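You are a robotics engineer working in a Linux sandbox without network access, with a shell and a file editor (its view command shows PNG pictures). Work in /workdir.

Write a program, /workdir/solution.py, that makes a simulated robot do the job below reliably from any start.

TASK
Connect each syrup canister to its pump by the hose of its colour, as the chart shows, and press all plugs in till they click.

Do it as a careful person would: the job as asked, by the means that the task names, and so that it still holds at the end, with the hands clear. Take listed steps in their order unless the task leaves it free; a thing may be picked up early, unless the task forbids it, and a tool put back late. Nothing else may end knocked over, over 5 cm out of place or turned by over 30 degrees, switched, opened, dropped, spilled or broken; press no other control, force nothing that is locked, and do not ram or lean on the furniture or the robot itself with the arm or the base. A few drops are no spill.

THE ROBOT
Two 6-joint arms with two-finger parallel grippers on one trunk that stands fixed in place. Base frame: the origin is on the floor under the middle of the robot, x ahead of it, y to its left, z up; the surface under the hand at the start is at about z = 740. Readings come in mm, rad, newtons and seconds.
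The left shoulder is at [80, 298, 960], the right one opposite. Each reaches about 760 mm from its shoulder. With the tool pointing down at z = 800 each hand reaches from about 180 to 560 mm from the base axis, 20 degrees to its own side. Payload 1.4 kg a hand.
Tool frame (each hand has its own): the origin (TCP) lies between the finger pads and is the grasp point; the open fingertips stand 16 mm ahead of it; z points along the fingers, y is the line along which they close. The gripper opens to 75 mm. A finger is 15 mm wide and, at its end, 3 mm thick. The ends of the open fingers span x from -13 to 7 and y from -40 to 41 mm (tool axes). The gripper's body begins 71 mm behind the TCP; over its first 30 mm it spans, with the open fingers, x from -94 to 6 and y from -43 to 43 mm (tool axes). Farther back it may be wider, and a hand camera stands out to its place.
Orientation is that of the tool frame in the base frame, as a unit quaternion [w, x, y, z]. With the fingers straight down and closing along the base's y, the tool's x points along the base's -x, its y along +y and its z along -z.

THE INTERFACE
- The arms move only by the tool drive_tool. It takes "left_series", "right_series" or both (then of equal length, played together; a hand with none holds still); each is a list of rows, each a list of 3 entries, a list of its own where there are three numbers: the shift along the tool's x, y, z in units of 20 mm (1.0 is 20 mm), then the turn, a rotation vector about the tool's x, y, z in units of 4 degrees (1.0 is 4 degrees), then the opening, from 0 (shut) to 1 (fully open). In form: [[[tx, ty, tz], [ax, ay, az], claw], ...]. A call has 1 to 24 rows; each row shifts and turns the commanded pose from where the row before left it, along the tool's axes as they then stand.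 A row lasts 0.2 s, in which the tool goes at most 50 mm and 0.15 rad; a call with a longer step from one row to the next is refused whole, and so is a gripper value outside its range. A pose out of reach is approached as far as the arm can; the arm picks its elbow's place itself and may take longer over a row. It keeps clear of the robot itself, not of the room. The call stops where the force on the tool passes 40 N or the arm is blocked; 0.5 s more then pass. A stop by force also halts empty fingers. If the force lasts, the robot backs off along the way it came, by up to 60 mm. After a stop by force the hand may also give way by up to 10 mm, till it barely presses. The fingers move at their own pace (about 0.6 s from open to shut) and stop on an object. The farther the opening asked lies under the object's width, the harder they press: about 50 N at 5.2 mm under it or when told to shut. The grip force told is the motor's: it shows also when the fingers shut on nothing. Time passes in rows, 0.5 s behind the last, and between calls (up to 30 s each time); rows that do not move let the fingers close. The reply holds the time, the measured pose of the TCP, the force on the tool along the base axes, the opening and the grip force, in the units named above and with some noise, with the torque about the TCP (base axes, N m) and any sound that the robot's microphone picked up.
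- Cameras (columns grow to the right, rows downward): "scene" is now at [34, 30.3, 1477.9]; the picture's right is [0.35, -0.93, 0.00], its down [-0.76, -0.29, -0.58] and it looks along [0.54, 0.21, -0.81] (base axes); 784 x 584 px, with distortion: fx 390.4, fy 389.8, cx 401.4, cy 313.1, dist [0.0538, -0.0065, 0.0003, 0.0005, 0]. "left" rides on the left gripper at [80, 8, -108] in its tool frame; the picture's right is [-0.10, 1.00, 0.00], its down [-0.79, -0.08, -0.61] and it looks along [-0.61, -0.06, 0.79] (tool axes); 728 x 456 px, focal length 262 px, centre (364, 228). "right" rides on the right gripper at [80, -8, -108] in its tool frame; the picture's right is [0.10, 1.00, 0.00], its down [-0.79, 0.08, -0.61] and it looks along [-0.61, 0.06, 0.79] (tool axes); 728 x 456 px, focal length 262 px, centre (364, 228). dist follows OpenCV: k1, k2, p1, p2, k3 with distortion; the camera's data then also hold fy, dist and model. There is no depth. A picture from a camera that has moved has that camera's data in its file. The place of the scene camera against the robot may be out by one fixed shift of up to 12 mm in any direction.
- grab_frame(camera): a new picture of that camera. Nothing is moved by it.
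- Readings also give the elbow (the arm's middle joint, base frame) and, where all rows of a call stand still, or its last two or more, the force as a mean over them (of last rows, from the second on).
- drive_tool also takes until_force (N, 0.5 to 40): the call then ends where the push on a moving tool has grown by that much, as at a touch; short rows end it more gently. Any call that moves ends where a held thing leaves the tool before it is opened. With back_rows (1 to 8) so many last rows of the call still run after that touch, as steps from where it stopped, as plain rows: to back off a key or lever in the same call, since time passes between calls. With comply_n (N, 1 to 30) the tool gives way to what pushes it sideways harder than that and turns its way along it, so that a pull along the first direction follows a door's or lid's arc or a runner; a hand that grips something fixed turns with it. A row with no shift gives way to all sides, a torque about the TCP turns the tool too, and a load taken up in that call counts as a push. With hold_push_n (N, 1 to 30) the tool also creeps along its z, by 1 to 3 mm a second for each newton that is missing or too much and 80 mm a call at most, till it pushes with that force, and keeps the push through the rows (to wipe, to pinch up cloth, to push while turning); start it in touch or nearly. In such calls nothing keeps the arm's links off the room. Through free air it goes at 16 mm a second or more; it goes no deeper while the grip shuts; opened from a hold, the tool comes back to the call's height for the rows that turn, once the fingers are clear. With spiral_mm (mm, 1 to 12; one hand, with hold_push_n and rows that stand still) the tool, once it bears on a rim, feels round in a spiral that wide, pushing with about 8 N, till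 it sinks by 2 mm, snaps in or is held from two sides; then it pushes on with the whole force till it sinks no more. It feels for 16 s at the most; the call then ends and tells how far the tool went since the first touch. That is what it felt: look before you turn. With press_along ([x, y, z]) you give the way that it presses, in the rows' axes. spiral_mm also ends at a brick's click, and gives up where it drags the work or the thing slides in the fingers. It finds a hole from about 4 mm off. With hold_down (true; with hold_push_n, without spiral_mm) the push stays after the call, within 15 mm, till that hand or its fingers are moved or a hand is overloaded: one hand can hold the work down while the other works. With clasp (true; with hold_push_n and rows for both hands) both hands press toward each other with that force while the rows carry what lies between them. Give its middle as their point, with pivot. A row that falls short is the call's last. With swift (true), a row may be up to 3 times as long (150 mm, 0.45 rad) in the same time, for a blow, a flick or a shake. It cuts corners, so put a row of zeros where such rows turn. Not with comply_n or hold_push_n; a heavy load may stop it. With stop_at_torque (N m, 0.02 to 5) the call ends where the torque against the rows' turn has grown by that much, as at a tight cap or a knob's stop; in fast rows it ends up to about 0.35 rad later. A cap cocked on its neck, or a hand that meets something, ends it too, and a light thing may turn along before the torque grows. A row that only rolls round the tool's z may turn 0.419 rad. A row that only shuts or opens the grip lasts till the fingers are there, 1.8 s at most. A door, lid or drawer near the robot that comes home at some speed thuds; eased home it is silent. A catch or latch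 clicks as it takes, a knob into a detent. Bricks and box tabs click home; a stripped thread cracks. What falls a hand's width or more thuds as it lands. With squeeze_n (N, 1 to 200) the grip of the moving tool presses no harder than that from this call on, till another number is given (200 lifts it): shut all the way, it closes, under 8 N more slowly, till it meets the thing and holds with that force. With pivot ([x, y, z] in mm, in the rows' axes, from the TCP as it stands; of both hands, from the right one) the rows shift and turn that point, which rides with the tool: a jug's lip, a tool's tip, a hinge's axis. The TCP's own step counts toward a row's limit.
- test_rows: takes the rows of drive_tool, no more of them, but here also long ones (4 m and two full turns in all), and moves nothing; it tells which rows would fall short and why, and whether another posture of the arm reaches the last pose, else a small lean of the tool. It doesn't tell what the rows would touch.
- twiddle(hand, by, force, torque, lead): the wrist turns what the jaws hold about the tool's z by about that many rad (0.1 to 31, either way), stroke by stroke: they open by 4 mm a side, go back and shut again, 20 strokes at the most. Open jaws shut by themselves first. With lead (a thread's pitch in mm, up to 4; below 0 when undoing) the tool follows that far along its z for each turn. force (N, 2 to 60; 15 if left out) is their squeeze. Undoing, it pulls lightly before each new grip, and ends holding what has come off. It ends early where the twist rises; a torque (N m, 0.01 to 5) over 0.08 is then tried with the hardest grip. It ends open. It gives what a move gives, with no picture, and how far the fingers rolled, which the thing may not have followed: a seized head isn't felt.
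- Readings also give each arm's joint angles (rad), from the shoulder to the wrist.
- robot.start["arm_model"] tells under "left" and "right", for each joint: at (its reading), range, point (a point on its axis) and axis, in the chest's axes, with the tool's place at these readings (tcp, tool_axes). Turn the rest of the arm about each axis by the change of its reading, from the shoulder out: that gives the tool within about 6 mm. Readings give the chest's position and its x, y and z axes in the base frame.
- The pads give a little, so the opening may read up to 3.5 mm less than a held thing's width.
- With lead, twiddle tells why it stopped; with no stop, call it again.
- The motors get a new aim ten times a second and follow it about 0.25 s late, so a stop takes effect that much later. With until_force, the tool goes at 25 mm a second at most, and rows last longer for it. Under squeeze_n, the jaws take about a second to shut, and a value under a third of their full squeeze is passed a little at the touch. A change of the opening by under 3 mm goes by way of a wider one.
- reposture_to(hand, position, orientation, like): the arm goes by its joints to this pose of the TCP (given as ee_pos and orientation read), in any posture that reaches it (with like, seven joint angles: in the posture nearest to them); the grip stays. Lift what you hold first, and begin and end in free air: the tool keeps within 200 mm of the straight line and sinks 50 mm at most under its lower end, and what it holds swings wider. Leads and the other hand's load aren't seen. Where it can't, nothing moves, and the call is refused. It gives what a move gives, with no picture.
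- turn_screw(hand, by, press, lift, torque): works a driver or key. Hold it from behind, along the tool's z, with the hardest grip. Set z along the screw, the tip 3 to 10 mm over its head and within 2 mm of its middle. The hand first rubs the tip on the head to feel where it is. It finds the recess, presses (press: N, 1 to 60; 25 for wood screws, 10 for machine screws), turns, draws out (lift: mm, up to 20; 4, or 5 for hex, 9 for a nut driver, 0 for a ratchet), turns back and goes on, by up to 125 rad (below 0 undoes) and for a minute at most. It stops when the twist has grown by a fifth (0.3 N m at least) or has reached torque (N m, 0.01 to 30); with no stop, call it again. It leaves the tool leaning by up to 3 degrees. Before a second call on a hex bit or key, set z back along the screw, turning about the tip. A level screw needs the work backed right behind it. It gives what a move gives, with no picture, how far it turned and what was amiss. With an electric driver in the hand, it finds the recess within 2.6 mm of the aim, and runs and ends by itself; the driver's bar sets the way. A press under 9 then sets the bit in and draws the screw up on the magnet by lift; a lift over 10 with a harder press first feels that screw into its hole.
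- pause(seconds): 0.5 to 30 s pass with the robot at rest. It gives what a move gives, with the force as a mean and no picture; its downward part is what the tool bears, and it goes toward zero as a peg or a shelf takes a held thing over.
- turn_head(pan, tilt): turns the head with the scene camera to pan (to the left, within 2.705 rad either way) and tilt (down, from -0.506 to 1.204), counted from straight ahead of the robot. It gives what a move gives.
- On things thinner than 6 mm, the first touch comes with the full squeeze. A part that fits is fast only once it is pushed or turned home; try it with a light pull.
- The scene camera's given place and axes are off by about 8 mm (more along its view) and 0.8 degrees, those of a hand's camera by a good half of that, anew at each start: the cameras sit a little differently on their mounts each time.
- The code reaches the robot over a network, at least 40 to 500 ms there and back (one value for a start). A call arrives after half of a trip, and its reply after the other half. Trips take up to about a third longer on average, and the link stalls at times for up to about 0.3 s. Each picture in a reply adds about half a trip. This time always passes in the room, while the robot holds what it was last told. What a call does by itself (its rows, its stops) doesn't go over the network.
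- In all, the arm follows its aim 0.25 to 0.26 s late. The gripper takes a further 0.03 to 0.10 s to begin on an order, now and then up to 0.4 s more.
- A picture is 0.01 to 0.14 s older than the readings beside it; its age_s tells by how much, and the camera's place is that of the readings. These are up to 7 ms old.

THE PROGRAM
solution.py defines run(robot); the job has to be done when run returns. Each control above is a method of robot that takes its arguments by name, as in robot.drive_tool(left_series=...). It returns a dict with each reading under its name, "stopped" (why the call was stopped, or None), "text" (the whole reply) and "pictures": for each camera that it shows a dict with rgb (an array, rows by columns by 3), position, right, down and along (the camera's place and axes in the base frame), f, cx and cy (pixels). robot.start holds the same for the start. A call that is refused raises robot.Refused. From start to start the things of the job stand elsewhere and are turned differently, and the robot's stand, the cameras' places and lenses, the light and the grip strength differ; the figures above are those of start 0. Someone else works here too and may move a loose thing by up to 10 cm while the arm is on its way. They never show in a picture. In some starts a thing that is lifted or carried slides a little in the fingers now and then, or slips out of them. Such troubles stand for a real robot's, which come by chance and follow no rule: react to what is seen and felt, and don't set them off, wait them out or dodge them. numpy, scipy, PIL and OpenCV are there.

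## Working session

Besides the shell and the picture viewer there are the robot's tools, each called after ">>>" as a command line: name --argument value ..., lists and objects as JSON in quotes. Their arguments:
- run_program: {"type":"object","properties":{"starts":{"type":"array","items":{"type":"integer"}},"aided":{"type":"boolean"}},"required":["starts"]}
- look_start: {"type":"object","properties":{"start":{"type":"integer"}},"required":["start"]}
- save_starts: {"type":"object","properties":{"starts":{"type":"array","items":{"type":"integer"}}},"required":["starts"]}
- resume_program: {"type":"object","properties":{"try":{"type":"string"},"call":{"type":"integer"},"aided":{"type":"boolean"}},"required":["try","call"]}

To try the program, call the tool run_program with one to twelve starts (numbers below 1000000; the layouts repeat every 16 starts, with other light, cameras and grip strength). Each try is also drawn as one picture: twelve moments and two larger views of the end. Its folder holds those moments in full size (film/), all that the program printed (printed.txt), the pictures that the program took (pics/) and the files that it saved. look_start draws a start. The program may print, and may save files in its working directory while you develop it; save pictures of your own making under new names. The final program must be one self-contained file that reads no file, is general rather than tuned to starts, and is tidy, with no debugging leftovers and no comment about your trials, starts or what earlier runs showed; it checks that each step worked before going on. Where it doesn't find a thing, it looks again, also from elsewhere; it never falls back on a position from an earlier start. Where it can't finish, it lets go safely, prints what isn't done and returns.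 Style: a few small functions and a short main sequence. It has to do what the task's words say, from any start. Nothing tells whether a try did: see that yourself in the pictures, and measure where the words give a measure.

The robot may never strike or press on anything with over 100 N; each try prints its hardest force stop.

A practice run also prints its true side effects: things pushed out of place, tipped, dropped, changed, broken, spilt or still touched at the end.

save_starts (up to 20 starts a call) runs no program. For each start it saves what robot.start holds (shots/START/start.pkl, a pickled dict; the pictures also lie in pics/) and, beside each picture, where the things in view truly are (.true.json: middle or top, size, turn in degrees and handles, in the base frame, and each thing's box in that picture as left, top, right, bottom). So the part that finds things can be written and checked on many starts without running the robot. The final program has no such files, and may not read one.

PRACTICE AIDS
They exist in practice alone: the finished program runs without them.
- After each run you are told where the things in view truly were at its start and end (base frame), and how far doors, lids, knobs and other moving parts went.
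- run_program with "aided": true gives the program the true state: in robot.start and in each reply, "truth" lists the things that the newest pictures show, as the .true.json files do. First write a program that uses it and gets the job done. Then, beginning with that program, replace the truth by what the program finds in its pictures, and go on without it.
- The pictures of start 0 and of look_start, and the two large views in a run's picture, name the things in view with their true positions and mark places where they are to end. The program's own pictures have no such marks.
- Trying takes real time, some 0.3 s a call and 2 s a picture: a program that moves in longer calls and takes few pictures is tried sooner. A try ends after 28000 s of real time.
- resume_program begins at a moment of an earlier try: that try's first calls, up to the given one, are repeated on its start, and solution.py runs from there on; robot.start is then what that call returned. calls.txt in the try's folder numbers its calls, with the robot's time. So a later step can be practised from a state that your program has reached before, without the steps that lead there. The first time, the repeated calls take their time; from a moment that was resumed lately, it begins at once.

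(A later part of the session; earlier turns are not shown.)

View /tmp/m.png

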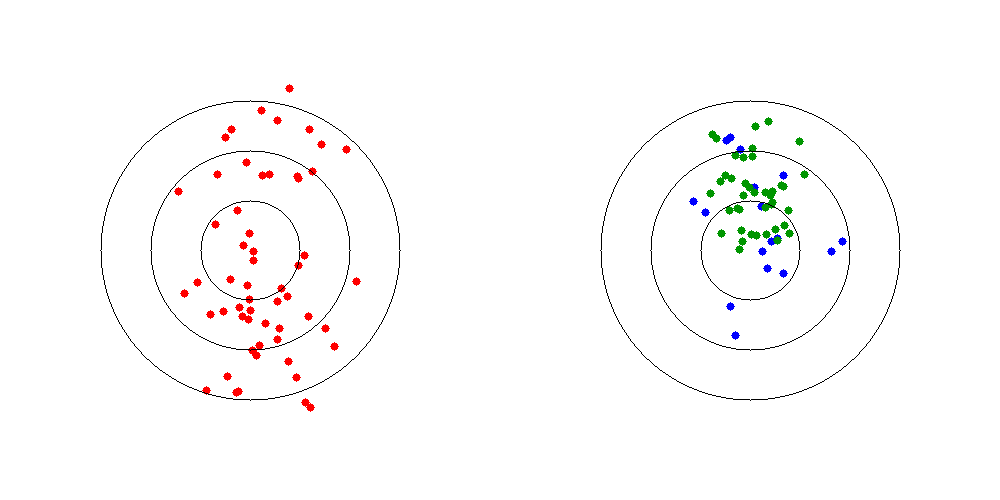

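```bash
cd /workdir/dev; wc -l s[0-9]_*.py dev_log.py; cat mk.sh; cat s1_geometry.py s2_calibration.py
```

```text
  187 s1_geometry.py
  247 s2_calibration.py
  232 s3_vision.py
  307 s4_planning.py
  126 s5_arm.py
  385 s6_job.py
   34 dev_log.py
 1518 total
#!/bin/bash
# mk.sh dev|final [sed-expr]: concatenates the modules, drops local imports; final also drops #dev lines
python3 - "$@" <<'PY'
import sys,re,glob
mode=sys.argv[1]; out=''
files=sorted(glob.glob('/workdir/dev/s[0-9]_*.py'))+(['/workdir/dev/dev_log.py'] if mode=='dev' else [])
for f in files:
    t=re.sub(r'^from \w+ import \*\n\n?','',open(f).read(),flags=re.M)
    if mode=='final': t=re.sub(r'^.*#dev\n','',t,flags=re.M)
    out+=t.rstrip('\n')+'\n\n\n'
out=out.rstrip('\n')+'\n'
for extra in sys.argv[2:]: out+=extra+'\n'
open('/workdir/solution.py','w').write(out)
PY
"""Connects six syrup canisters to their pumps with the coloured hoses that the chart names.

Lengths are in mm and angles in rad. Poses are 4 x 4 matrices in the base frame.
"""
import itertools
from collections import namedtuple

import cv2
import numpy as np
from scipy.optimize import least_squares, linear_sum_assignment
from scipy.spatial.transform import Rotation

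SIDES = ("left", "right")
UP = np.array([0.0, 0.0, 1.0])

# The doser, in its own frame: the origin lies on its top amid the pump sockets, x away from the robot.
ROW = 56.0 * (2.5 - np.arange(6))
MARKS = np.array([[x, y, z] for x, z in ((0, 0), (90.8, 63.7), (-50, -33.7)) for y in ROW])
MARK_NORMALS = np.array([UP] * 12 + [[-1, 0, 0]] * 6)
DOSER_HEIGHT = 60.0
NOMINAL_TABLE = 740.0

# A plug, along its axis from its middle.
PLUG_BACK, GRIP_BACK, GRIP_FRONT, PIN_TIP = -21.5, -14.5, 7.5, 20.5
GRIP_RADIUS, PIN_RADIUS, HOSE_RADIUS = 6.2, 2.8, 2.5
PIN_LENGTH = PIN_TIP - GRIP_FRONT

STIFFNESS = np.array([80.0, 80, 80, 10, 10, 10])  # of the joints, in N m per rad


class Trouble(Exception):
    """A step did not work."""


# ---------------------------------------------------------------- geometry

def unit(v):
    return np.asarray(v, float) / np.linalg.norm(v)


def turn(vector):
    return cv2.Rodrigues(np.asarray(vector, float))[0]


def turn_vector(R):
    return Rotation.from_matrix(R).as_rotvec()


def heading(angle):
    return np.array([np.cos(angle), np.sin(angle), 0.0])


def pose(R, p):
    T = np.eye(4)
    T[:3, :3], T[:3, 3] = R, p
    return T


def pose_from_axes(axes, p):
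    return pose(Rotation.from_matrix(np.column_stack(axes)).as_matrix(), p)


def frame(z, x, p):
    """The pose at p with its z axis along z and its x axis as near to x as can be."""
    z = unit(z)
    x = unit(x - z * np.dot(x, z))
    return pose(np.column_stack([x, np.cross(z, x), z]), p)


def shifted(T, by):
    return pose(T[:3, :3], T[:3, 3] + by)


def invert(T):
    return pose(T[:3, :3].T, -T[:3, :3].T @ T[:3, 3])


def apply(T, points):
    return np.asarray(points, float) @ T[:3, :3].T + T[:3, 3]


def gap(A, B):
    """The distance and the angle between two poses."""
    cosine = (np.trace(A[:3, :3].T @ B[:3, :3]) - 1) / 2
    return np.linalg.norm(A[:3, 3] - B[:3, 3]), np.arccos(np.clip(cosine, -1, 1))


class Linkage:
    """The kinematics of one arm."""

    def __init__(self, start, side):
        model, joints = start["arm_model"][side], [0, 1, 3, 4, 5, 6]
        chest = np.array(start["chest position"])
        self.q0 = np.array(model["at"])[joints]
        self.low, self.high = np.array(model["range"])[joints].T
        self.points = np.array(model["point"])[joints] + chest
        self.axes = np.array([unit(a) for a in np.array(model["axis"])[joints]])
        self.tool0 = pose_from_axes(model["tool_axes"], model["tcp"] + chest)
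        T, P, A = self.chain(np.array([0, 0, 1, 1, 1, 0]) * np.pi / 2)
        self.sign = A[0, 2].round()
        self.base = np.array([P[0, 0], P[0, 1], P[1, 2]])
        self.shoulder, self.upper = P[1, 0] - P[0, 0], P[2, 2] - P[1, 2]
        self.fore, self.link = (P[3] - P[2])[[0, 2]], P[3, 2] - P[4, 2]
        self.wrist = apply(invert(T), [P[5, 0], P[5, 1], P[4, 2]])

    def chain(self, q):
        """The tool's pose, a point on each joint's axis, and these axes."""
        R, p, points, axes = np.eye(3), np.zeros(3), [], []
        for point, axis, angle in zip(self.points, self.axes, q - self.q0):
            points.append(R @ point + p)
            axes.append(R @ axis)
            R = R @ turn(axis * angle)
            p = points[-1] - R @ point
        return pose(R, p) @ self.tool0, np.array(points), np.array(axes)

    def tool(self, q):
        return self.chain(q)[0]

    def jacobian(self, q, point):
        """How a point in the tool's frame moves with each joint."""
        T, P, A = self.chain(q)
        return np.cross(A, apply(T, point) - P).T

    def solve(self, T):
        """The joint angles of a tool pose, elbow up, or None if it is too far."""
        W = apply(T, self.wrist) - self.base
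        azimuth = np.arctan2(W[1], W[0])
        R = turn(-azimuth * UP) @ T[:3, :3]
        lean, pitch = np.arcsin(np.clip(R[1, 2], -1, 1)), np.arctan2(-R[0, 2], -R[2, 2])
        x = (turn([0, pitch, 0]) @ turn([lean, 0, 0])).T @ R[:, 0]
        out = np.hypot(W[0], W[1]) - self.shoulder + self.link * np.sin(pitch)
        rise, fore = W[2] + self.link * np.cos(pitch), np.hypot(*self.fore)
        cosine = (out ** 2 + rise ** 2 - self.upper ** 2 - fore ** 2) / (2 * self.upper * fore)
        if abs(cosine) > 1:
            return None
        bend = np.arccos(cosine)
        q2 = np.arctan2(out, rise) - np.arctan2(fore * np.sin(bend), self.upper + fore * np.cos(bend))
        q3 = bend + np.arctan2(self.fore[1], self.fore[0])
        return np.array([self.sign * azimuth, q2, q3, pitch + np.pi - q2 - q3,
                         np.pi / 2 - self.sign * lean, -self.sign * np.arctan2(-x[1], -x[0])])

    def key(self, q):
        """A posture as the TCP's place, the sum of the three pitch joints and the last two angles."""
        return np.r_[self.tool(q)[:3, 3], q[1:4].sum(), q[4:]]

    def key_for(self, T):
        """The key that comes nearest to a tool pose, even if that is out of reach."""
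        wrist = apply(T, self.wrist)
        q = self.solve(shifted(T, self.base + 300 * unit((wrist - self.base) * [1, 1, 0]) - wrist))
        return np.r_[T[:3, 3], q[1:4].sum(), np.clip(q[4:], self.low[4:] + 0.15, self.high[4:] - 0.15)]

    def reach(self, q, key):
        """The posture of a key, sought from q on, or None. The wrist pitches only as far as it can, and a place that
        is too far is drawn in."""
        q, point = np.r_[q[:4], key[4:]], key[:3]
        for _ in range(20):
            pitch = key[3] - q[1] - q[2]
            q[3] = np.clip(pitch, self.low[3] + 0.05, self.high[3] - 0.05)
            T, P, A = self.chain(q)
            if q[2] < 0.62:
                point = point - 10 * unit((point - self.base) * [1, 1, 0])
            elif np.linalg.norm(point - T[:3, 3]) < 1:
                return q
            J = np.cross(A, T[:3, 3] - P).T
            step = np.linalg.lstsq(J[:, :3] - np.outer(J[:, 3], [0, 1, 1]) * (q[3] == pitch), point - T[:3, 3], rcond=None)[0]
            q[:3] += step / max(1, abs(step).max() / 0.3)
            q[2] = max(q[2], 0.6)
        return None

    def margin(self, q):
        """How far the joints stay from their limits and from a straight elbow."""
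        return -1.0 if q is None else min((q - self.low).min(), (self.high - q).min(), q[2] - 0.5)

    def give(self, q, held, force):
        """How far the soft joints yield when a held plug presses along its pin. Beyond 9 N it also pushes ahead, which
        relieves the wrist."""
        push = (self.tool(q) @ held)[:3, :3] @ [max(0, force - 9), 0, force]
        return self.jacobian(q, apply(held, PIN_TIP * UP)).T @ push / 1000 / STIFFNESS

    def weight(self, q):
        """A rough figure for the torque of the arm's weight on each joint, in N m."""
        T, P, A = self.chain(q)
        wrist = apply(T, self.wrist)
        centres = np.array([(P[1] + P[2]) / 2, (P[2] + P[3]) / 2, (P[3] + wrist) / 2, wrist, apply(T, [-38, 0, -90])])
        carried = np.triu(np.ones((6, 6)))[:, 1:] * [1.2, 0.9, 0.45, 0.4, 0.8]
        moment = carried @ centres - carried.sum(1)[:, None] * P
        return (np.cross(moment, -0.00981 * UP) * A).sum(1)
from s1_geometry import *

# ---------------------------------------------------------------- cameras and their calibration

class Shot:
    """A picture without distortion. Its camera truly stands at T, and is read to stand at read."""

    def __init__(self, camera, picture, play=0.0):
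        self.camera, self.play = camera, play
        self.rgb, self.f = np.ascontiguousarray(picture["rgb"]), picture["f"]
        self.centre = np.array([picture["cx"], picture["cy"]])
        if "dist" in picture:
            K = np.array([[self.f, 0, self.centre[0]], [0, self.f, self.centre[1]], [0, 0, 1]])
            lens = K * [1, picture["fy"] / self.f, 1]
            self.rgb = cv2.undistort(self.rgb, lens, np.array(picture["dist"], float), None, K)
        self.read = pose_from_axes([picture[k] for k in ("right", "down", "along")], picture["position"])
        self.T = self.read
        self.marks, self.pixels = [], np.zeros((0, 2))
        self.colours = None

    def project(self, points, T=None):
        Q = apply(invert(self.T if T is None else T), points)
        return Q[..., :2] / np.maximum(Q[..., 2:], 1) * self.f + self.centre

    def rays(self, pixels):
        """The lines of sight, scaled to a depth of 1 mm."""
        flat = (np.asarray(pixels) - self.centre) / self.f
        return flat @ self.T[:3, :2].T + self.T[:3, 2]

    def depth_at(self, pixels, z):
        """The depth at which the lines of sight come down to the height z."""
        return (self.T[2, 3] - z) / np.maximum(-self.rays(pixels)[..., 2], 1e-6)

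    def on_plane(self, pixels, z):
        return self.T[:3, 3] + self.rays(pixels) * self.depth_at(pixels, z)[..., None]

    def inside(self, pixels, border=4):
        return np.all((pixels > border) & (pixels < np.array(self.rgb.shape[1::-1]) - border), axis=-1)

    def sensitivity(self, points, T):
        """How the pixels of points change as the camera at T shifts and turns about the base axes."""
        arms = points - T[:3, 3]
        Q = arms @ T[:3, :3]
        rows = (T[:3, :2].T - (Q[:, :2] / Q[:, 2:])[:, :, None] * T[:3, 2]) * (self.f / Q[:, 2])[:, None, None]
        return np.concatenate([-rows, np.cross(rows, arms[:, None])], axis=2)


def nudged(T, twist):
    return pose(turn(twist[3:]) @ T[:3, :3], T[:3, 3] + twist[:3])


def dark_spots(rgb):
    """The middles of small dark patches on a light ground."""
    grey = cv2.GaussianBlur(rgb.astype(np.float32).mean(2), (0, 0), 0.6)
    ground = cv2.morphologyEx(grey, cv2.MORPH_CLOSE, cv2.getStructuringElement(cv2.MORPH_ELLIPSE, (27, 27)))
    dark = 1 - grey / np.maximum(ground, 1)
    count, labels, stats, _ = cv2.connectedComponentsWithStats(((dark > 0.35) & (ground > 70)).astype(np.uint8))
    spots = [[-1e4, -1e4]]
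    for i, (x, y, w, h, area) in enumerate(stats):
        if 3 <= area <= 600 and area >= 0.5 * w * h and max(w, h) <= 34 and min(x, y) >= 3:
            window = np.s_[y - 2:y + h + 2, x - 2:x + w + 2]
            patch = cv2.dilate((labels[window] == i).astype(np.uint8), np.ones((3, 3)))
            m = cv2.moments(np.clip(dark[window] - 0.15, 0, 1) * patch)
            spots.append([x - 2 + m["m10"] / m["m00"], y - 2 + m["m01"] / m["m00"]])
    return np.array(spots)


def distances(a, b):
    return np.linalg.norm(a[:, None] - b[None], axis=-1)


def find_doser(shot):
    """The doser's rough pose from its two rows of sockets in a scene picture, or None."""
    spots = dark_spots(shot.rgb)
    places = shot.on_plane(spots, NOMINAL_TABLE + DOSER_HEIGHT)
    best, found = 6.5, None
    for a, b in zip(*np.nonzero(abs(distances(places, places) - 56) < 4)):
        along = places[a] - places[b]
        R = turn(np.arctan2(-along[0], along[1]) * UP)
        for mark in MARKS[:5] if along[1] > 40 else []:
            T = pose(R, places[a] - R @ mark)
            score = np.exp(-(distances(shot.project(apply(T, MARKS[:12])), spots).min(1) / 3) ** 2).sum()
            if score > best:
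                best, found = score, T
    return found


def fingertip_pixels(shots, expected):
    """Where the tips of the open fingers show; they are dark in all pictures of their hand."""
    brightest = np.sort([s.rgb.mean(2) for s in shots], axis=0)[-2].astype(np.float32)
    tips = []
    for u, v in expected.astype(int):
        window = cv2.resize(brightest[v - 30:v + 30, u - 30:u + 30], None, fx=4, fy=4)
        dark = window < (np.percentile(window, 5) + np.percentile(window, 80)) / 2
        _, labels, stats, _ = cv2.connectedComponentsWithStats(dark.astype(np.uint8))
        rows, columns = np.nonzero(labels == 1 + stats[1:, 4].argmax())
        top = rows < rows.min() + 10
        tips.append(np.array([columns[top].mean() - 1.5, rows[top].mean() - 1.5]) / 4 + [u - 30, v - 30])
    return np.array(tips)


class Calibration:
    """Fits the doser's pose, the errors of the joints and those of the camera mounts to all pictures."""

    MOUNT = {"scene": slice(4, 10), "left": slice(10, 16), "right": slice(28, 34)}
    OFFSET = {"left": slice(16, 22), "right": slice(34, 40)}
    SAG = {"left": slice(22, 28), "right": slice(40, 46)}
    SHAKE = np.diag([0.3] * 3 + [0.001] * 3) ** 2
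    PIXEL = 0.2
    FINGERTIPS = np.array([[5.0, -39.0, 15.0], [5.0, 39.0, 15.0]])

    def __init__(self, start):
        self.linkage = {s: Linkage(start, s) for s in SIDES}
        self.mount = {s: invert(self.linkage[s].tool0) @ Shot(s, start["pictures"][s]).read for s in SIDES}
        arm = np.r_[np.zeros(12), np.radians([0, 0.04, 0.14, 0.25, 0.5, 0])]
        arm_spread = np.r_[3, 3, 7, [0.008] * 3, [0.03] * 6, np.radians([0.01, 0.04, 0.08, 0.2, 0.4, 0.3])]
        self.prior = np.r_[1e3, 0, NOMINAL_TABLE + DOSER_HEIGHT, np.zeros(7), arm, arm]
        self.spread = np.r_[25, 25, 5, 0.05, 10, 10, 15, [0.014] * 3, arm_spread, arm_spread]
        self.x, self.covariance = self.prior.copy(), np.diag(self.spread ** 2)
        self.shots, self.fingertips, self.covered = [], {}, []

    def begin(self, doser):
        self.x[:4] = self.prior[:4] = np.r_[doser[:3, 3], turn_vector(doser[:3, :3])[2]]

    @property
    def doser(self):
        return pose(turn(self.x[3] * UP), self.x[:3])

    @property
    def table(self):
        return self.x[2] - DOSER_HEIGHT

    def joint_error(self, side, q, play=0.0):
        """What the joints truly have more than they read."""
        weight = self.linkage[side].weight(q)
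        slack = np.radians([0, 0, 0, 0.09, 0.13, 0]) * np.tanh(weight / 0.1) + np.r_[play, np.zeros(5)]
        return self.x[self.OFFSET[side]] + self.x[self.SAG[side]] * weight + slack

    def mounted(self, camera, T):
        error = self.x[self.MOUNT[camera]]
        return T @ pose(turn(error[3:]), error[:3])

    def camera(self, name, read, play=0.0):
        """A camera's true pose, and how it moves against the doser with each fitted figure."""
        G = np.zeros((6, len(self.x)))
        if name == "scene":
            T = self.mounted(name, read)
        else:
            linkage = self.linkage[name]
            q = linkage.solve(read @ invert(self.mount[name]))
            tool, P, A = linkage.chain(q + self.joint_error(name, q, play))
            T = self.mounted(name, tool @ self.mount[name])
            G[:, self.OFFSET[name]] = np.vstack([np.cross(A, T[:3, 3] - P).T, A.T])
            G[:, self.SAG[name]] = G[:, self.OFFSET[name]] * linkage.weight(q)
        G[:, self.MOUNT[name]] = np.kron(np.eye(2), T[:3, :3])
        G[:3, :3], G[:, 3] = -np.eye(3), -np.r_[np.cross(UP, T[:3, 3] - self.x[:3]), UP]
        return T, G

    def facing(self, T):
        """The uncovered marks that a camera at T faces."""
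        sight = T[:3, 3] - apply(self.doser, MARKS)
        length = np.linalg.norm(sight, axis=1)
        steep = (sight * (MARK_NORMALS @ self.doser[:3, :3].T)).sum(1) > 0.17 * length
        return np.setdiff1d(np.nonzero(steep & (sight @ T[:3, 2] < -0.45 * length))[0], self.covered)

    def match(self, shot):
        """Tells which dark spot is which mark: each likely pair is grown by the next likeliest, and the best set wins."""
        T, G = self.camera(shot.camera, shot.read, shot.play)
        marks, spots = self.facing(T), dark_spots(shot.rgb)
        points, prior = apply(self.doser, MARKS[marks]), G @ self.covariance @ G.T + 4 * self.SHAKE

        def surprise(twist, C):
            J = shot.sensitivity(points, nudged(T, twist))
            miss = spots[None] - shot.project(points, nudged(T, twist))[:, None]
            S = J @ C @ J.transpose(0, 2, 1) + 0.25 * np.eye(2)
            return np.einsum("msi,mij,msj->ms", miss, np.linalg.inv(S), miss), np.log(np.linalg.det(S))[:, None], J, miss

        def grow(pair):
            mine, theirs, twist, score = [], [], np.zeros(6), 0.0
            far, loose, J, miss = first
            while not mine or (far[pair] + loose[pair[0], 0] < 12 and pair[0] not in mine and pair[1] not in theirs):
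                score += 12 - far[pair] - loose[pair[0], 0]
                mine, theirs = mine + [pair[0]], theirs + [pair[1]]
                H = J[mine].reshape(-1, 6)
                C = np.linalg.inv(np.linalg.inv(prior) + H.T @ H / 0.25)
                twist = C @ H.T @ (miss[mine, theirs].ravel() + H @ twist) / 0.25
                far, loose, J, miss = surprise(twist, C)
                far[mine], far[:, theirs] = np.inf, np.inf
                pair = np.unravel_index((far + loose).argmin(), far.shape)
            return score, mine, theirs

        if len(marks):
            first = surprise(np.zeros(6), prior)
            seeds = sorted(map(tuple, np.argwhere(first[0] < 16)), key=lambda pair: first[0][pair])[:80]
            _, mine, theirs = max(map(grow, seeds), default=(0, [], []))
            shot.marks, shot.pixels = marks[mine], spots[theirs]

    def misfit(self, shot, T):
        """The covariance, the sensitivity and the residuals of a picture's marks; stray marks weigh less."""
        points = apply(self.doser, MARKS[shot.marks])
        J, e = shot.sensitivity(points, T).reshape(-1, 6), (shot.pixels - shot.project(points, T)).ravel()
        stray = e - J @ np.linalg.solve(J.T @ J + np.diag([1e-3] * 3 + [20] * 3), J.T @ e)
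        return J @ self.SHAKE @ J.T + np.diag(self.PIXEL ** 2 + stray ** 2), J, e

    def refit(self, rounds=3):
        for _ in range(rounds):
            H = np.diag(self.spread ** -2)
            g = H @ (self.prior - self.x)
            for shot in self.shots:
                T, G = self.camera(shot.camera, shot.read, shot.play)
                S, J, e = self.misfit(shot, T)
                W = np.linalg.solve(S, J @ G).T
                H, g = H + W @ J @ G, g + W @ e
            for side, (shot, pixels) in self.fingertips.items():
                T, part = self.mounted(side, self.mount[side]), self.MOUNT[side]
                J = shot.sensitivity(self.FINGERTIPS, T).reshape(-1, 6) @ np.kron(np.eye(2), T[:3, :3]) / 0.5
                H[part, part] += J.T @ J
                g[part] += J.T @ (pixels - shot.project(self.FINGERTIPS, T)).ravel() / 0.5
            self.covariance = np.linalg.inv(H)
            self.x += self.covariance @ g

    def place(self, shot):
        """Sets a picture's true pose and gives the shift that its own marks add to the model."""
        T, _ = self.camera(shot.camera, shot.read, shot.play)
        shot.T = T
        if len(shot.marks):
            S, J, e = self.misfit(shot, T)
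            shot.T = nudged(T, self.SHAKE @ J.T @ np.linalg.solve(S, e))
        shot.correction = shot.T @ invert(T)

    def learn(self, shot):
        """Adds a picture. A camera's first one must show both ends of the row, so that no socket is mistaken."""
        self.match(shot)
        known = any(s.camera == shot.camera for s in self.shots)
        good = len(shot.marks) >= 3 if known else len(shot.marks) >= 8 and {0, 5} <= {m % 6 for m in shot.marks}
        if good:
            self.shots.append(shot)
            self.refit(2)
        elif not known:
            shot.marks = []
        self.place(shot)
        return good

    def learn_fingertips(self, side, shots):
        expected = shots[0].project(self.FINGERTIPS, self.mount[side])
        self.fingertips[side] = shots[0], fingertip_pixels(shots, expected)
        self.refit()
```

```bash
cd /workdir/dev; cat s3_vision.py
```

```text
from s2_calibration import *

# ---------------------------------------------------------------- hoses and plugs in pictures

# Each colour's range of hue in degrees, and the saturation at which a pixel is half covered by it.
HUES = {"red": (345, 374, 0.42), "orange": (14, 36, 0.47), "yellow": (36, 62, 0.45),
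        "green": (85, 165, 0.24), "blue": (198, 242, 0.24), "purple": (250, 325, 0.22)}

# Boxes in the doser's frame, as their lowest and highest corners.
HOUSING = np.array([[-51, -172, -60], [36, 172, 0]])
CANISTERS = np.array([[64, -166, -60], [117, 166, 64]])
RACK = np.array([[36, -195, -60], [135, 195, -45]])
CHART = np.array([[190, -290, -60], [320, 290, 230]])

Plug = namedtuple("Plug", "centre pin quality")


def sight_hits(shot, pixels, doser, box):
    """The depth at which each line of sight enters a box of the doser, or infinity."""
    origin, rays = apply(invert(doser), shot.T[:3, 3]), shot.rays(pixels) @ doser[:3, :3] + 1e-9
    ends = (box[:, None] - origin) / rays
    entry = np.maximum(ends.min(0).max(1), 0)
    return np.where(entry < ends.max(0).min(1), entry, np.inf)


def colour_cover(rgb):
    """For each colour, how much of each pixel it covers."""
    hue, saturation, value = cv2.split(cv2.cvtColor(rgb.astype(np.float32), cv2.COLOR_RGB2HSV))
    vivid = np.clip((saturation * value - 12) / 10, 0, 1)
    return {colour: np.clip((saturation - half) / 0.25 + 0.5, 0, 1) * vivid * ((hue - low) % 360 < high - low)
            for colour, (low, high, half) in HUES.items()}


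def sort_colours(shot, doser, table_outline):
    """Notes where a picture shows hoses, and where it cannot tell: on dark parts and on other coloured things."""
    shot.colours, shot.unclear = colour_cover(shot.rgb), shot.rgb.max(2) < 75
    for colour, cover in shot.colours.items():
        rows, columns = np.nonzero(cover)
        pixels = np.c_[columns, rows]
        spots = shot.on_plane(pixels, doser[2, 3] - DOSER_HEIGHT)
        other = (room_on_table(table_outline, spots) < -60) | (sight_hits(shot, pixels, doser, CHART) < np.inf)
        for box in (CANISTERS, HOUSING - [[0, 0, 0], [0, 0, 1]])[:2 if colour == "blue" else 1]:
            other |= sight_hits(shot, pixels, doser, box + [[-2], [2]]) < np.inf
        shot.unclear[rows, columns] |= other | (cover[rows, columns] > 0.3)
        cover[rows[other], columns[other]] = 0


def find_table(shot, doser):
    """The table top's edges, as rows (a, b, c) with a x + b y + c the distance inward."""
    x, y = np.mgrid[0:1000:5, -1200:1200:5]
    pixels = shot.project(np.stack([x, y, np.full(x.shape, doser[2, 3] - DOSER_HEIGHT)], -1))
    top = cv2.remap(shot.rgb, pixels.astype(np.float32), None, cv2.INTER_LINEAR).astype(np.float32) + 1
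    ahead = (abs(x - doser[0, 3] + 100) < 30) & (abs(y - doser[1, 3]) < 150)
    ratio = top / np.median(top[ahead], axis=0)
    alike = (ratio.min(2) > 0.55) & (np.ptp(ratio, axis=2) < 0.09)
    _, labels = cv2.connectedComponents(cv2.morphologyEx(alike.astype(np.uint8), cv2.MORPH_OPEN, np.ones((3, 3))))
    parts = [k for k in np.unique(labels[(abs(x - doser[0, 3] + 20) < 90) & (abs(y - doser[1, 3]) < 400)]) if k]
    surface = np.isin(labels, parts)
    corners = cv2.convexHull(np.c_[x[surface], y[surface]].astype(np.int32))
    corners = cv2.approxPolyDP(corners, 8, True)[:, 0].astype(float)
    inward = np.array([unit(d) for d in np.roll(corners, -1, 0) - corners]) @ [[0, 1], [-1, 0]]
    return np.c_[inward, -(inward * corners).sum(1)]


def room_on_table(outline, points):
    return (np.asarray(points)[..., :2] @ outline[:, :2].T + outline[:, 2]).min(-1)


RING = np.array([[np.cos(a), np.sin(a)] for a in np.arange(24) * np.pi / 12])
PLUG_SHAPES = [[(GRIP_FRONT, GRIP_RADIUS), (GRIP_BACK, GRIP_RADIUS), (PLUG_BACK, 3.0)],
               [(PLUG_BACK, HOSE_RADIUS), (PLUG_BACK - 6, HOSE_RADIUS)],
               [(GRIP_FRONT, PIN_RADIUS), (PIN_TIP, PIN_RADIUS)]]


def beyond_outline(shot, centre, pin, pixels):
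    """How many pixels each pixel lies outside the coloured part of a plug and the start of its hose."""
    sight = centre + GRIP_FRONT * pin - shot.T[:3, 3]
    across = unit(np.cross(pin, sight))
    ring = RING @ [across, np.cross(pin, across)]
    side = unit(np.diff(shot.project([centre, centre + across]), axis=0)[0])
    normals = RING @ [side, [-side[1], side[0]]]
    reach = normals @ pixels.T
    grip, hose, steel = ((reach - (normals @ shot.project(np.vstack([centre + s * pin + r * ring for s, r in shape])).T)
                          .max(1, keepdims=True)).max(0) for shape in PLUG_SHAPES)
    return np.maximum(np.minimum(grip, hose), -steel if sight @ pin < 0 else -np.inf)


def pin_direction(yaw, dip):
    return heading(yaw) * np.cos(dip) - UP * np.sin(dip)


def resting_height(dip):
    """How high a plug's middle is when it touches the table with its pin dipped so far."""
    return max(s * np.sin(dip) + r * abs(np.cos(dip))
               for s, r in ((PIN_TIP, PIN_RADIUS), (GRIP_FRONT, 6.5), (GRIP_BACK, 6.5)))


class Patch:
    """The pixels of a picture round a plug."""

    def __init__(self, shot, colour, centre):
        self.shot, self.scale = shot, shot.f / max((centre - shot.T[:3, 3]) @ shot.T[:3, 2], 40)
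        size = 36 * self.scale * np.linalg.norm(shot.rays(shot.project(centre)))
        self.step = int(size / 28) + 1
        offsets = np.arange(-int(size), int(size) + 1, self.step)
        grid = np.stack(np.meshgrid(offsets, offsets), -1).reshape(-1, 2)
        pixels = (shot.project(centre).astype(int) + grid)[np.hypot(*grid.T) < size]
        pixels = pixels[shot.inside(pixels, 1)]
        at = pixels[:, 1], pixels[:, 0]
        own, unclear, rgb = shot.colours[colour][at], shot.unclear[at], shot.rgb[at].astype(float)
        core, ground = own > 0.7 * own.max(initial=0.1), (own == 0) & ~unclear
        telling = (own > 0.1) | ~unclear
        if core.sum() > 3 and ground.sum() > 3:
            parts = np.linalg.lstsq(np.c_[np.median(rgb[core], 0), np.median(rgb[ground], 0)], rgb.T, rcond=None)[0]
            own = np.clip((parts[0] / np.maximum(parts.sum(0), 0.1) - 0.5) * 1.5 + 0.5, 0, 1)
        self.pixels, self.cover = pixels[telling], own[telling]

    def outside(self, centre, pin, slip=(0, 0, 0)):
        return beyond_outline(self.shot, centre, pin, self.pixels + np.array(slip[:2]) * self.scale) - slip[2] * self.scale

    def misfit(self, *plug):
        return 0.5 - 0.5 * np.tanh(self.outside(*plug) / (0.7 + 0.3 * self.step)) - self.cover

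    def quality(self, *plug):
        """1 where the colour fills the plug's outline and nothing near it, 0 or less where they differ."""
        outside = self.outside(*plug)
        area = 380 * (self.scale / self.step) ** 2
        wrong = (self.misfit(*plug)[outside < 6 * self.scale] ** 2).sum()
        return (self.cover[outside < 0].sum() - wrong) / max((outside < 0).sum(), 0.6 * area)


def fit_plug(shots, colour, guess, table):
    """The plug's pose that best explains its outline in the pictures, resting on the table if they allow that."""
    patches = [Patch(s, colour, guess.centre) for s in shots]
    slips = np.array([[4, 4, 0.8] if s.camera == "scene" and len(shots) > 1 else [0.4, 0.4, 0.4] for s in shots])

    def residuals(x):
        pin, own = pin_direction(*x[3:5]), x[5:].reshape(-1, 3)
        lift = (x[2] - table - resting_height(x[4])) / 0.5
        rest = lift if len(shots) == 1 else np.sign(lift) * np.sqrt(8 * np.log1p(lift ** 2 / 8))
        lean = np.sign(x[4]) * np.sqrt(2 * np.log1p((x[4] / 0.08) ** 2)) + min(x[4], 0) / 0.1
        return np.concatenate([p.misfit(x[:3], pin, s) for p, s in zip(patches, own)] + [(own / slips).ravel(), [rest, lean]])

    x = np.r_[guess.centre, np.arctan2(guess.pin[1], guess.pin[0]), -np.arcsin(guess.pin[2]), np.zeros(slips.size)]
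    x = least_squares(residuals, x, x_scale=np.r_[1, 1, 1, 0.08, 0.08, slips.ravel()], max_nfev=25, ftol=1e-4).x
    pin = pin_direction(*x[3:5])
    return Plug(x[:3], pin, np.mean([p.quality(x[:3], pin, s) for p, s in zip(patches, x[5:].reshape(-1, 3))]))


def triangulate(shots, plugs):
    """The plug that looks in each of two pictures as the plug found there does."""
    eyes = [shot.T[:3, 3] for shot in shots]
    sights = [unit(plug.centre - eye) for plug, eye in zip(plugs, eyes)]
    across = [np.eye(3) - np.outer(sight, sight) for sight in sights]
    centre = np.linalg.solve(sum(across) + 0.01 * np.eye(3), sum(A @ eye for A, eye in zip(across, eyes)) + 0.01 * plugs[1].centre)
    pin = np.cross(*(unit(np.cross(sight, plug.pin)) for sight, plug in zip(sights, plugs)))
    return Plug(centre, unit(pin * np.sign(pin @ across[1] @ plugs[1].pin) + 0.05 * plugs[1].pin), 0)


def thick_spots(shot, colour, doser):
    """The pixels at which a hose of this colour is as thick as a plug, each with the height of what lies behind it."""
    mask = cv2.resize(shot.colours[colour], None, fx=2, fy=2) > 0.45
    radius = cv2.distanceTransform(mask.astype(np.uint8), cv2.DIST_L2, 5) / 2
    rows, columns = np.nonzero((radius > 1) & (radius >= cv2.dilate(radius, np.ones((5, 5)))))
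    pixels = np.c_[columns, rows] / 2 - 0.25
    depths = np.minimum(shot.depth_at(pixels, doser[2, 3] - DOSER_HEIGHT + 7),
                        sight_hits(shot, pixels, doser, HOUSING + [[0, 0, 0], [0, 0, 7]]))
    grounds, size = shot.T[2, 3] + depths * shot.rays(pixels)[:, 2] - 7, radius[rows, columns] * depths / shot.f
    found = []
    for i in np.argsort(abs(size - 7)):
        if 4.0 < size[i] < 12 and all(np.linalg.norm(pixels[i] - p) > 2.5 * radius[rows[i], columns[i]] for p, _ in found):
            found.append((pixels[i], grounds[i]))
    return found


def guess_plug(shot, colour, pixel, table):
    """The best fit in one picture of a plug that shows at this pixel."""
    patch, guesses = Patch(shot, colour, shot.on_plane(pixel, table + 10)), []
    for dip in (0, 0.8):
        middle = shot.on_plane(pixel, table + resting_height(dip) + 3.5 * np.sin(dip))
        pins = [pin_direction(yaw, dip) for yaw in np.arange(16) * np.pi / 8]
        costs = [(patch.misfit(middle + 3.5 * pin, pin) ** 2).sum() for pin in pins]
        pin = pins[np.argmin(costs)]
        guesses.append((min(costs) * (1 + dip / 4), Plug(middle + 3.5 * pin, pin, 0)))
    plug = fit_plug([shot], colour, min(guesses, key=lambda g: g[0])[1], table)
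    other = fit_plug([shot], colour, flipped(plug, table), table)
    return max(plug, other, key=lambda p: p.quality)


def flipped(plug, table):
    pin = unit(plug.pin * [-1, -1, 0])
    return Plug(np.r_[(plug.centre - 5 * plug.pin + 5 * pin)[:2], table + 6.5], pin, 0)


def find_plugs(shot, colour, doser, sockets, near=None):
    """The plugs of a colour in a picture, best first, but for those that stand in these sockets."""
    spots = thick_spots(shot, colour, doser)
    for number in sockets:
        standing = apply(doser, MARKS[number] + np.outer(np.linspace(3, 30, 10), UP))
        reach = 9 * shot.f / np.linalg.norm(standing[0] - shot.T[:3, 3])
        spots = [s for s in spots if distances(shot.project(standing), s[0][None]).min() > reach]
    if near is not None:
        spots.sort(key=lambda s: np.linalg.norm(shot.on_plane(s[0], s[1] + 7) - near))
    plugs = []
    for plug in sorted((guess_plug(shot, colour, *spot) for spot in spots[:5]), key=lambda p: -p.quality):
        if plug.quality > 0.45 and all(np.linalg.norm(plug.centre - p.centre) > 20 for p in plugs):
            plugs.append(plug)
    return plugs


def protrusion(shot, colour, place):
    """How much farther along its pin a held plug sticks out than it would at a place: its colour ends there."""
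    pin, eye, along = place[:3, 2], shot.T[:3, 3] - place[:3, 3], np.arange(-8, 12, 0.25)
    line = place[:3, 3] + GRIP_RADIUS * unit(eye - pin * (eye @ pin)) + np.outer(GRIP_FRONT + along, pin)
    rgb = cv2.remap(shot.rgb, shot.project(line)[None].astype(np.float32), None, cv2.INTER_LINEAR)
    score = np.cumsum(colour_cover(rgb)[colour][0] - 0.5)
    return along[score.argmax()] if 0 < score.max() > score[-1] else 0.0


def lies_under(shot, colour):
    """Whether another hose crosses over this one, and so parts its colour in the picture."""
    _, labels, stats, _ = cv2.connectedComponentsWithStats((shot.colours[colour] > 0.35).astype(np.uint8))
    disc = cv2.getStructuringElement(cv2.MORPH_ELLIPSE, (13, 13))
    near = sum(cv2.dilate((labels == k).astype(np.uint8), disc) for k in np.nonzero(stats[:, 4] > 35)[0][1:])
    return any(((near > 1) & (cover > 0.5)).any() for other, cover in shot.colours.items() if other != colour)


def stands_in(shot, colour, socket, spots):
    """Whether a plug may stand in a socket: it does not if the dark hole shows with none of its colour over it."""
    grip = shot.project(socket + np.outer(np.linspace(4, 20, 9), UP))
    cover = colour_cover(cv2.remap(shot.rgb, grip[None].astype(np.float32), None, cv2.INTER_LINEAR))[colour]
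    return cover.mean() > 0.4 or np.linalg.norm(spots - shot.project(socket), axis=1).min() > 1.5
```

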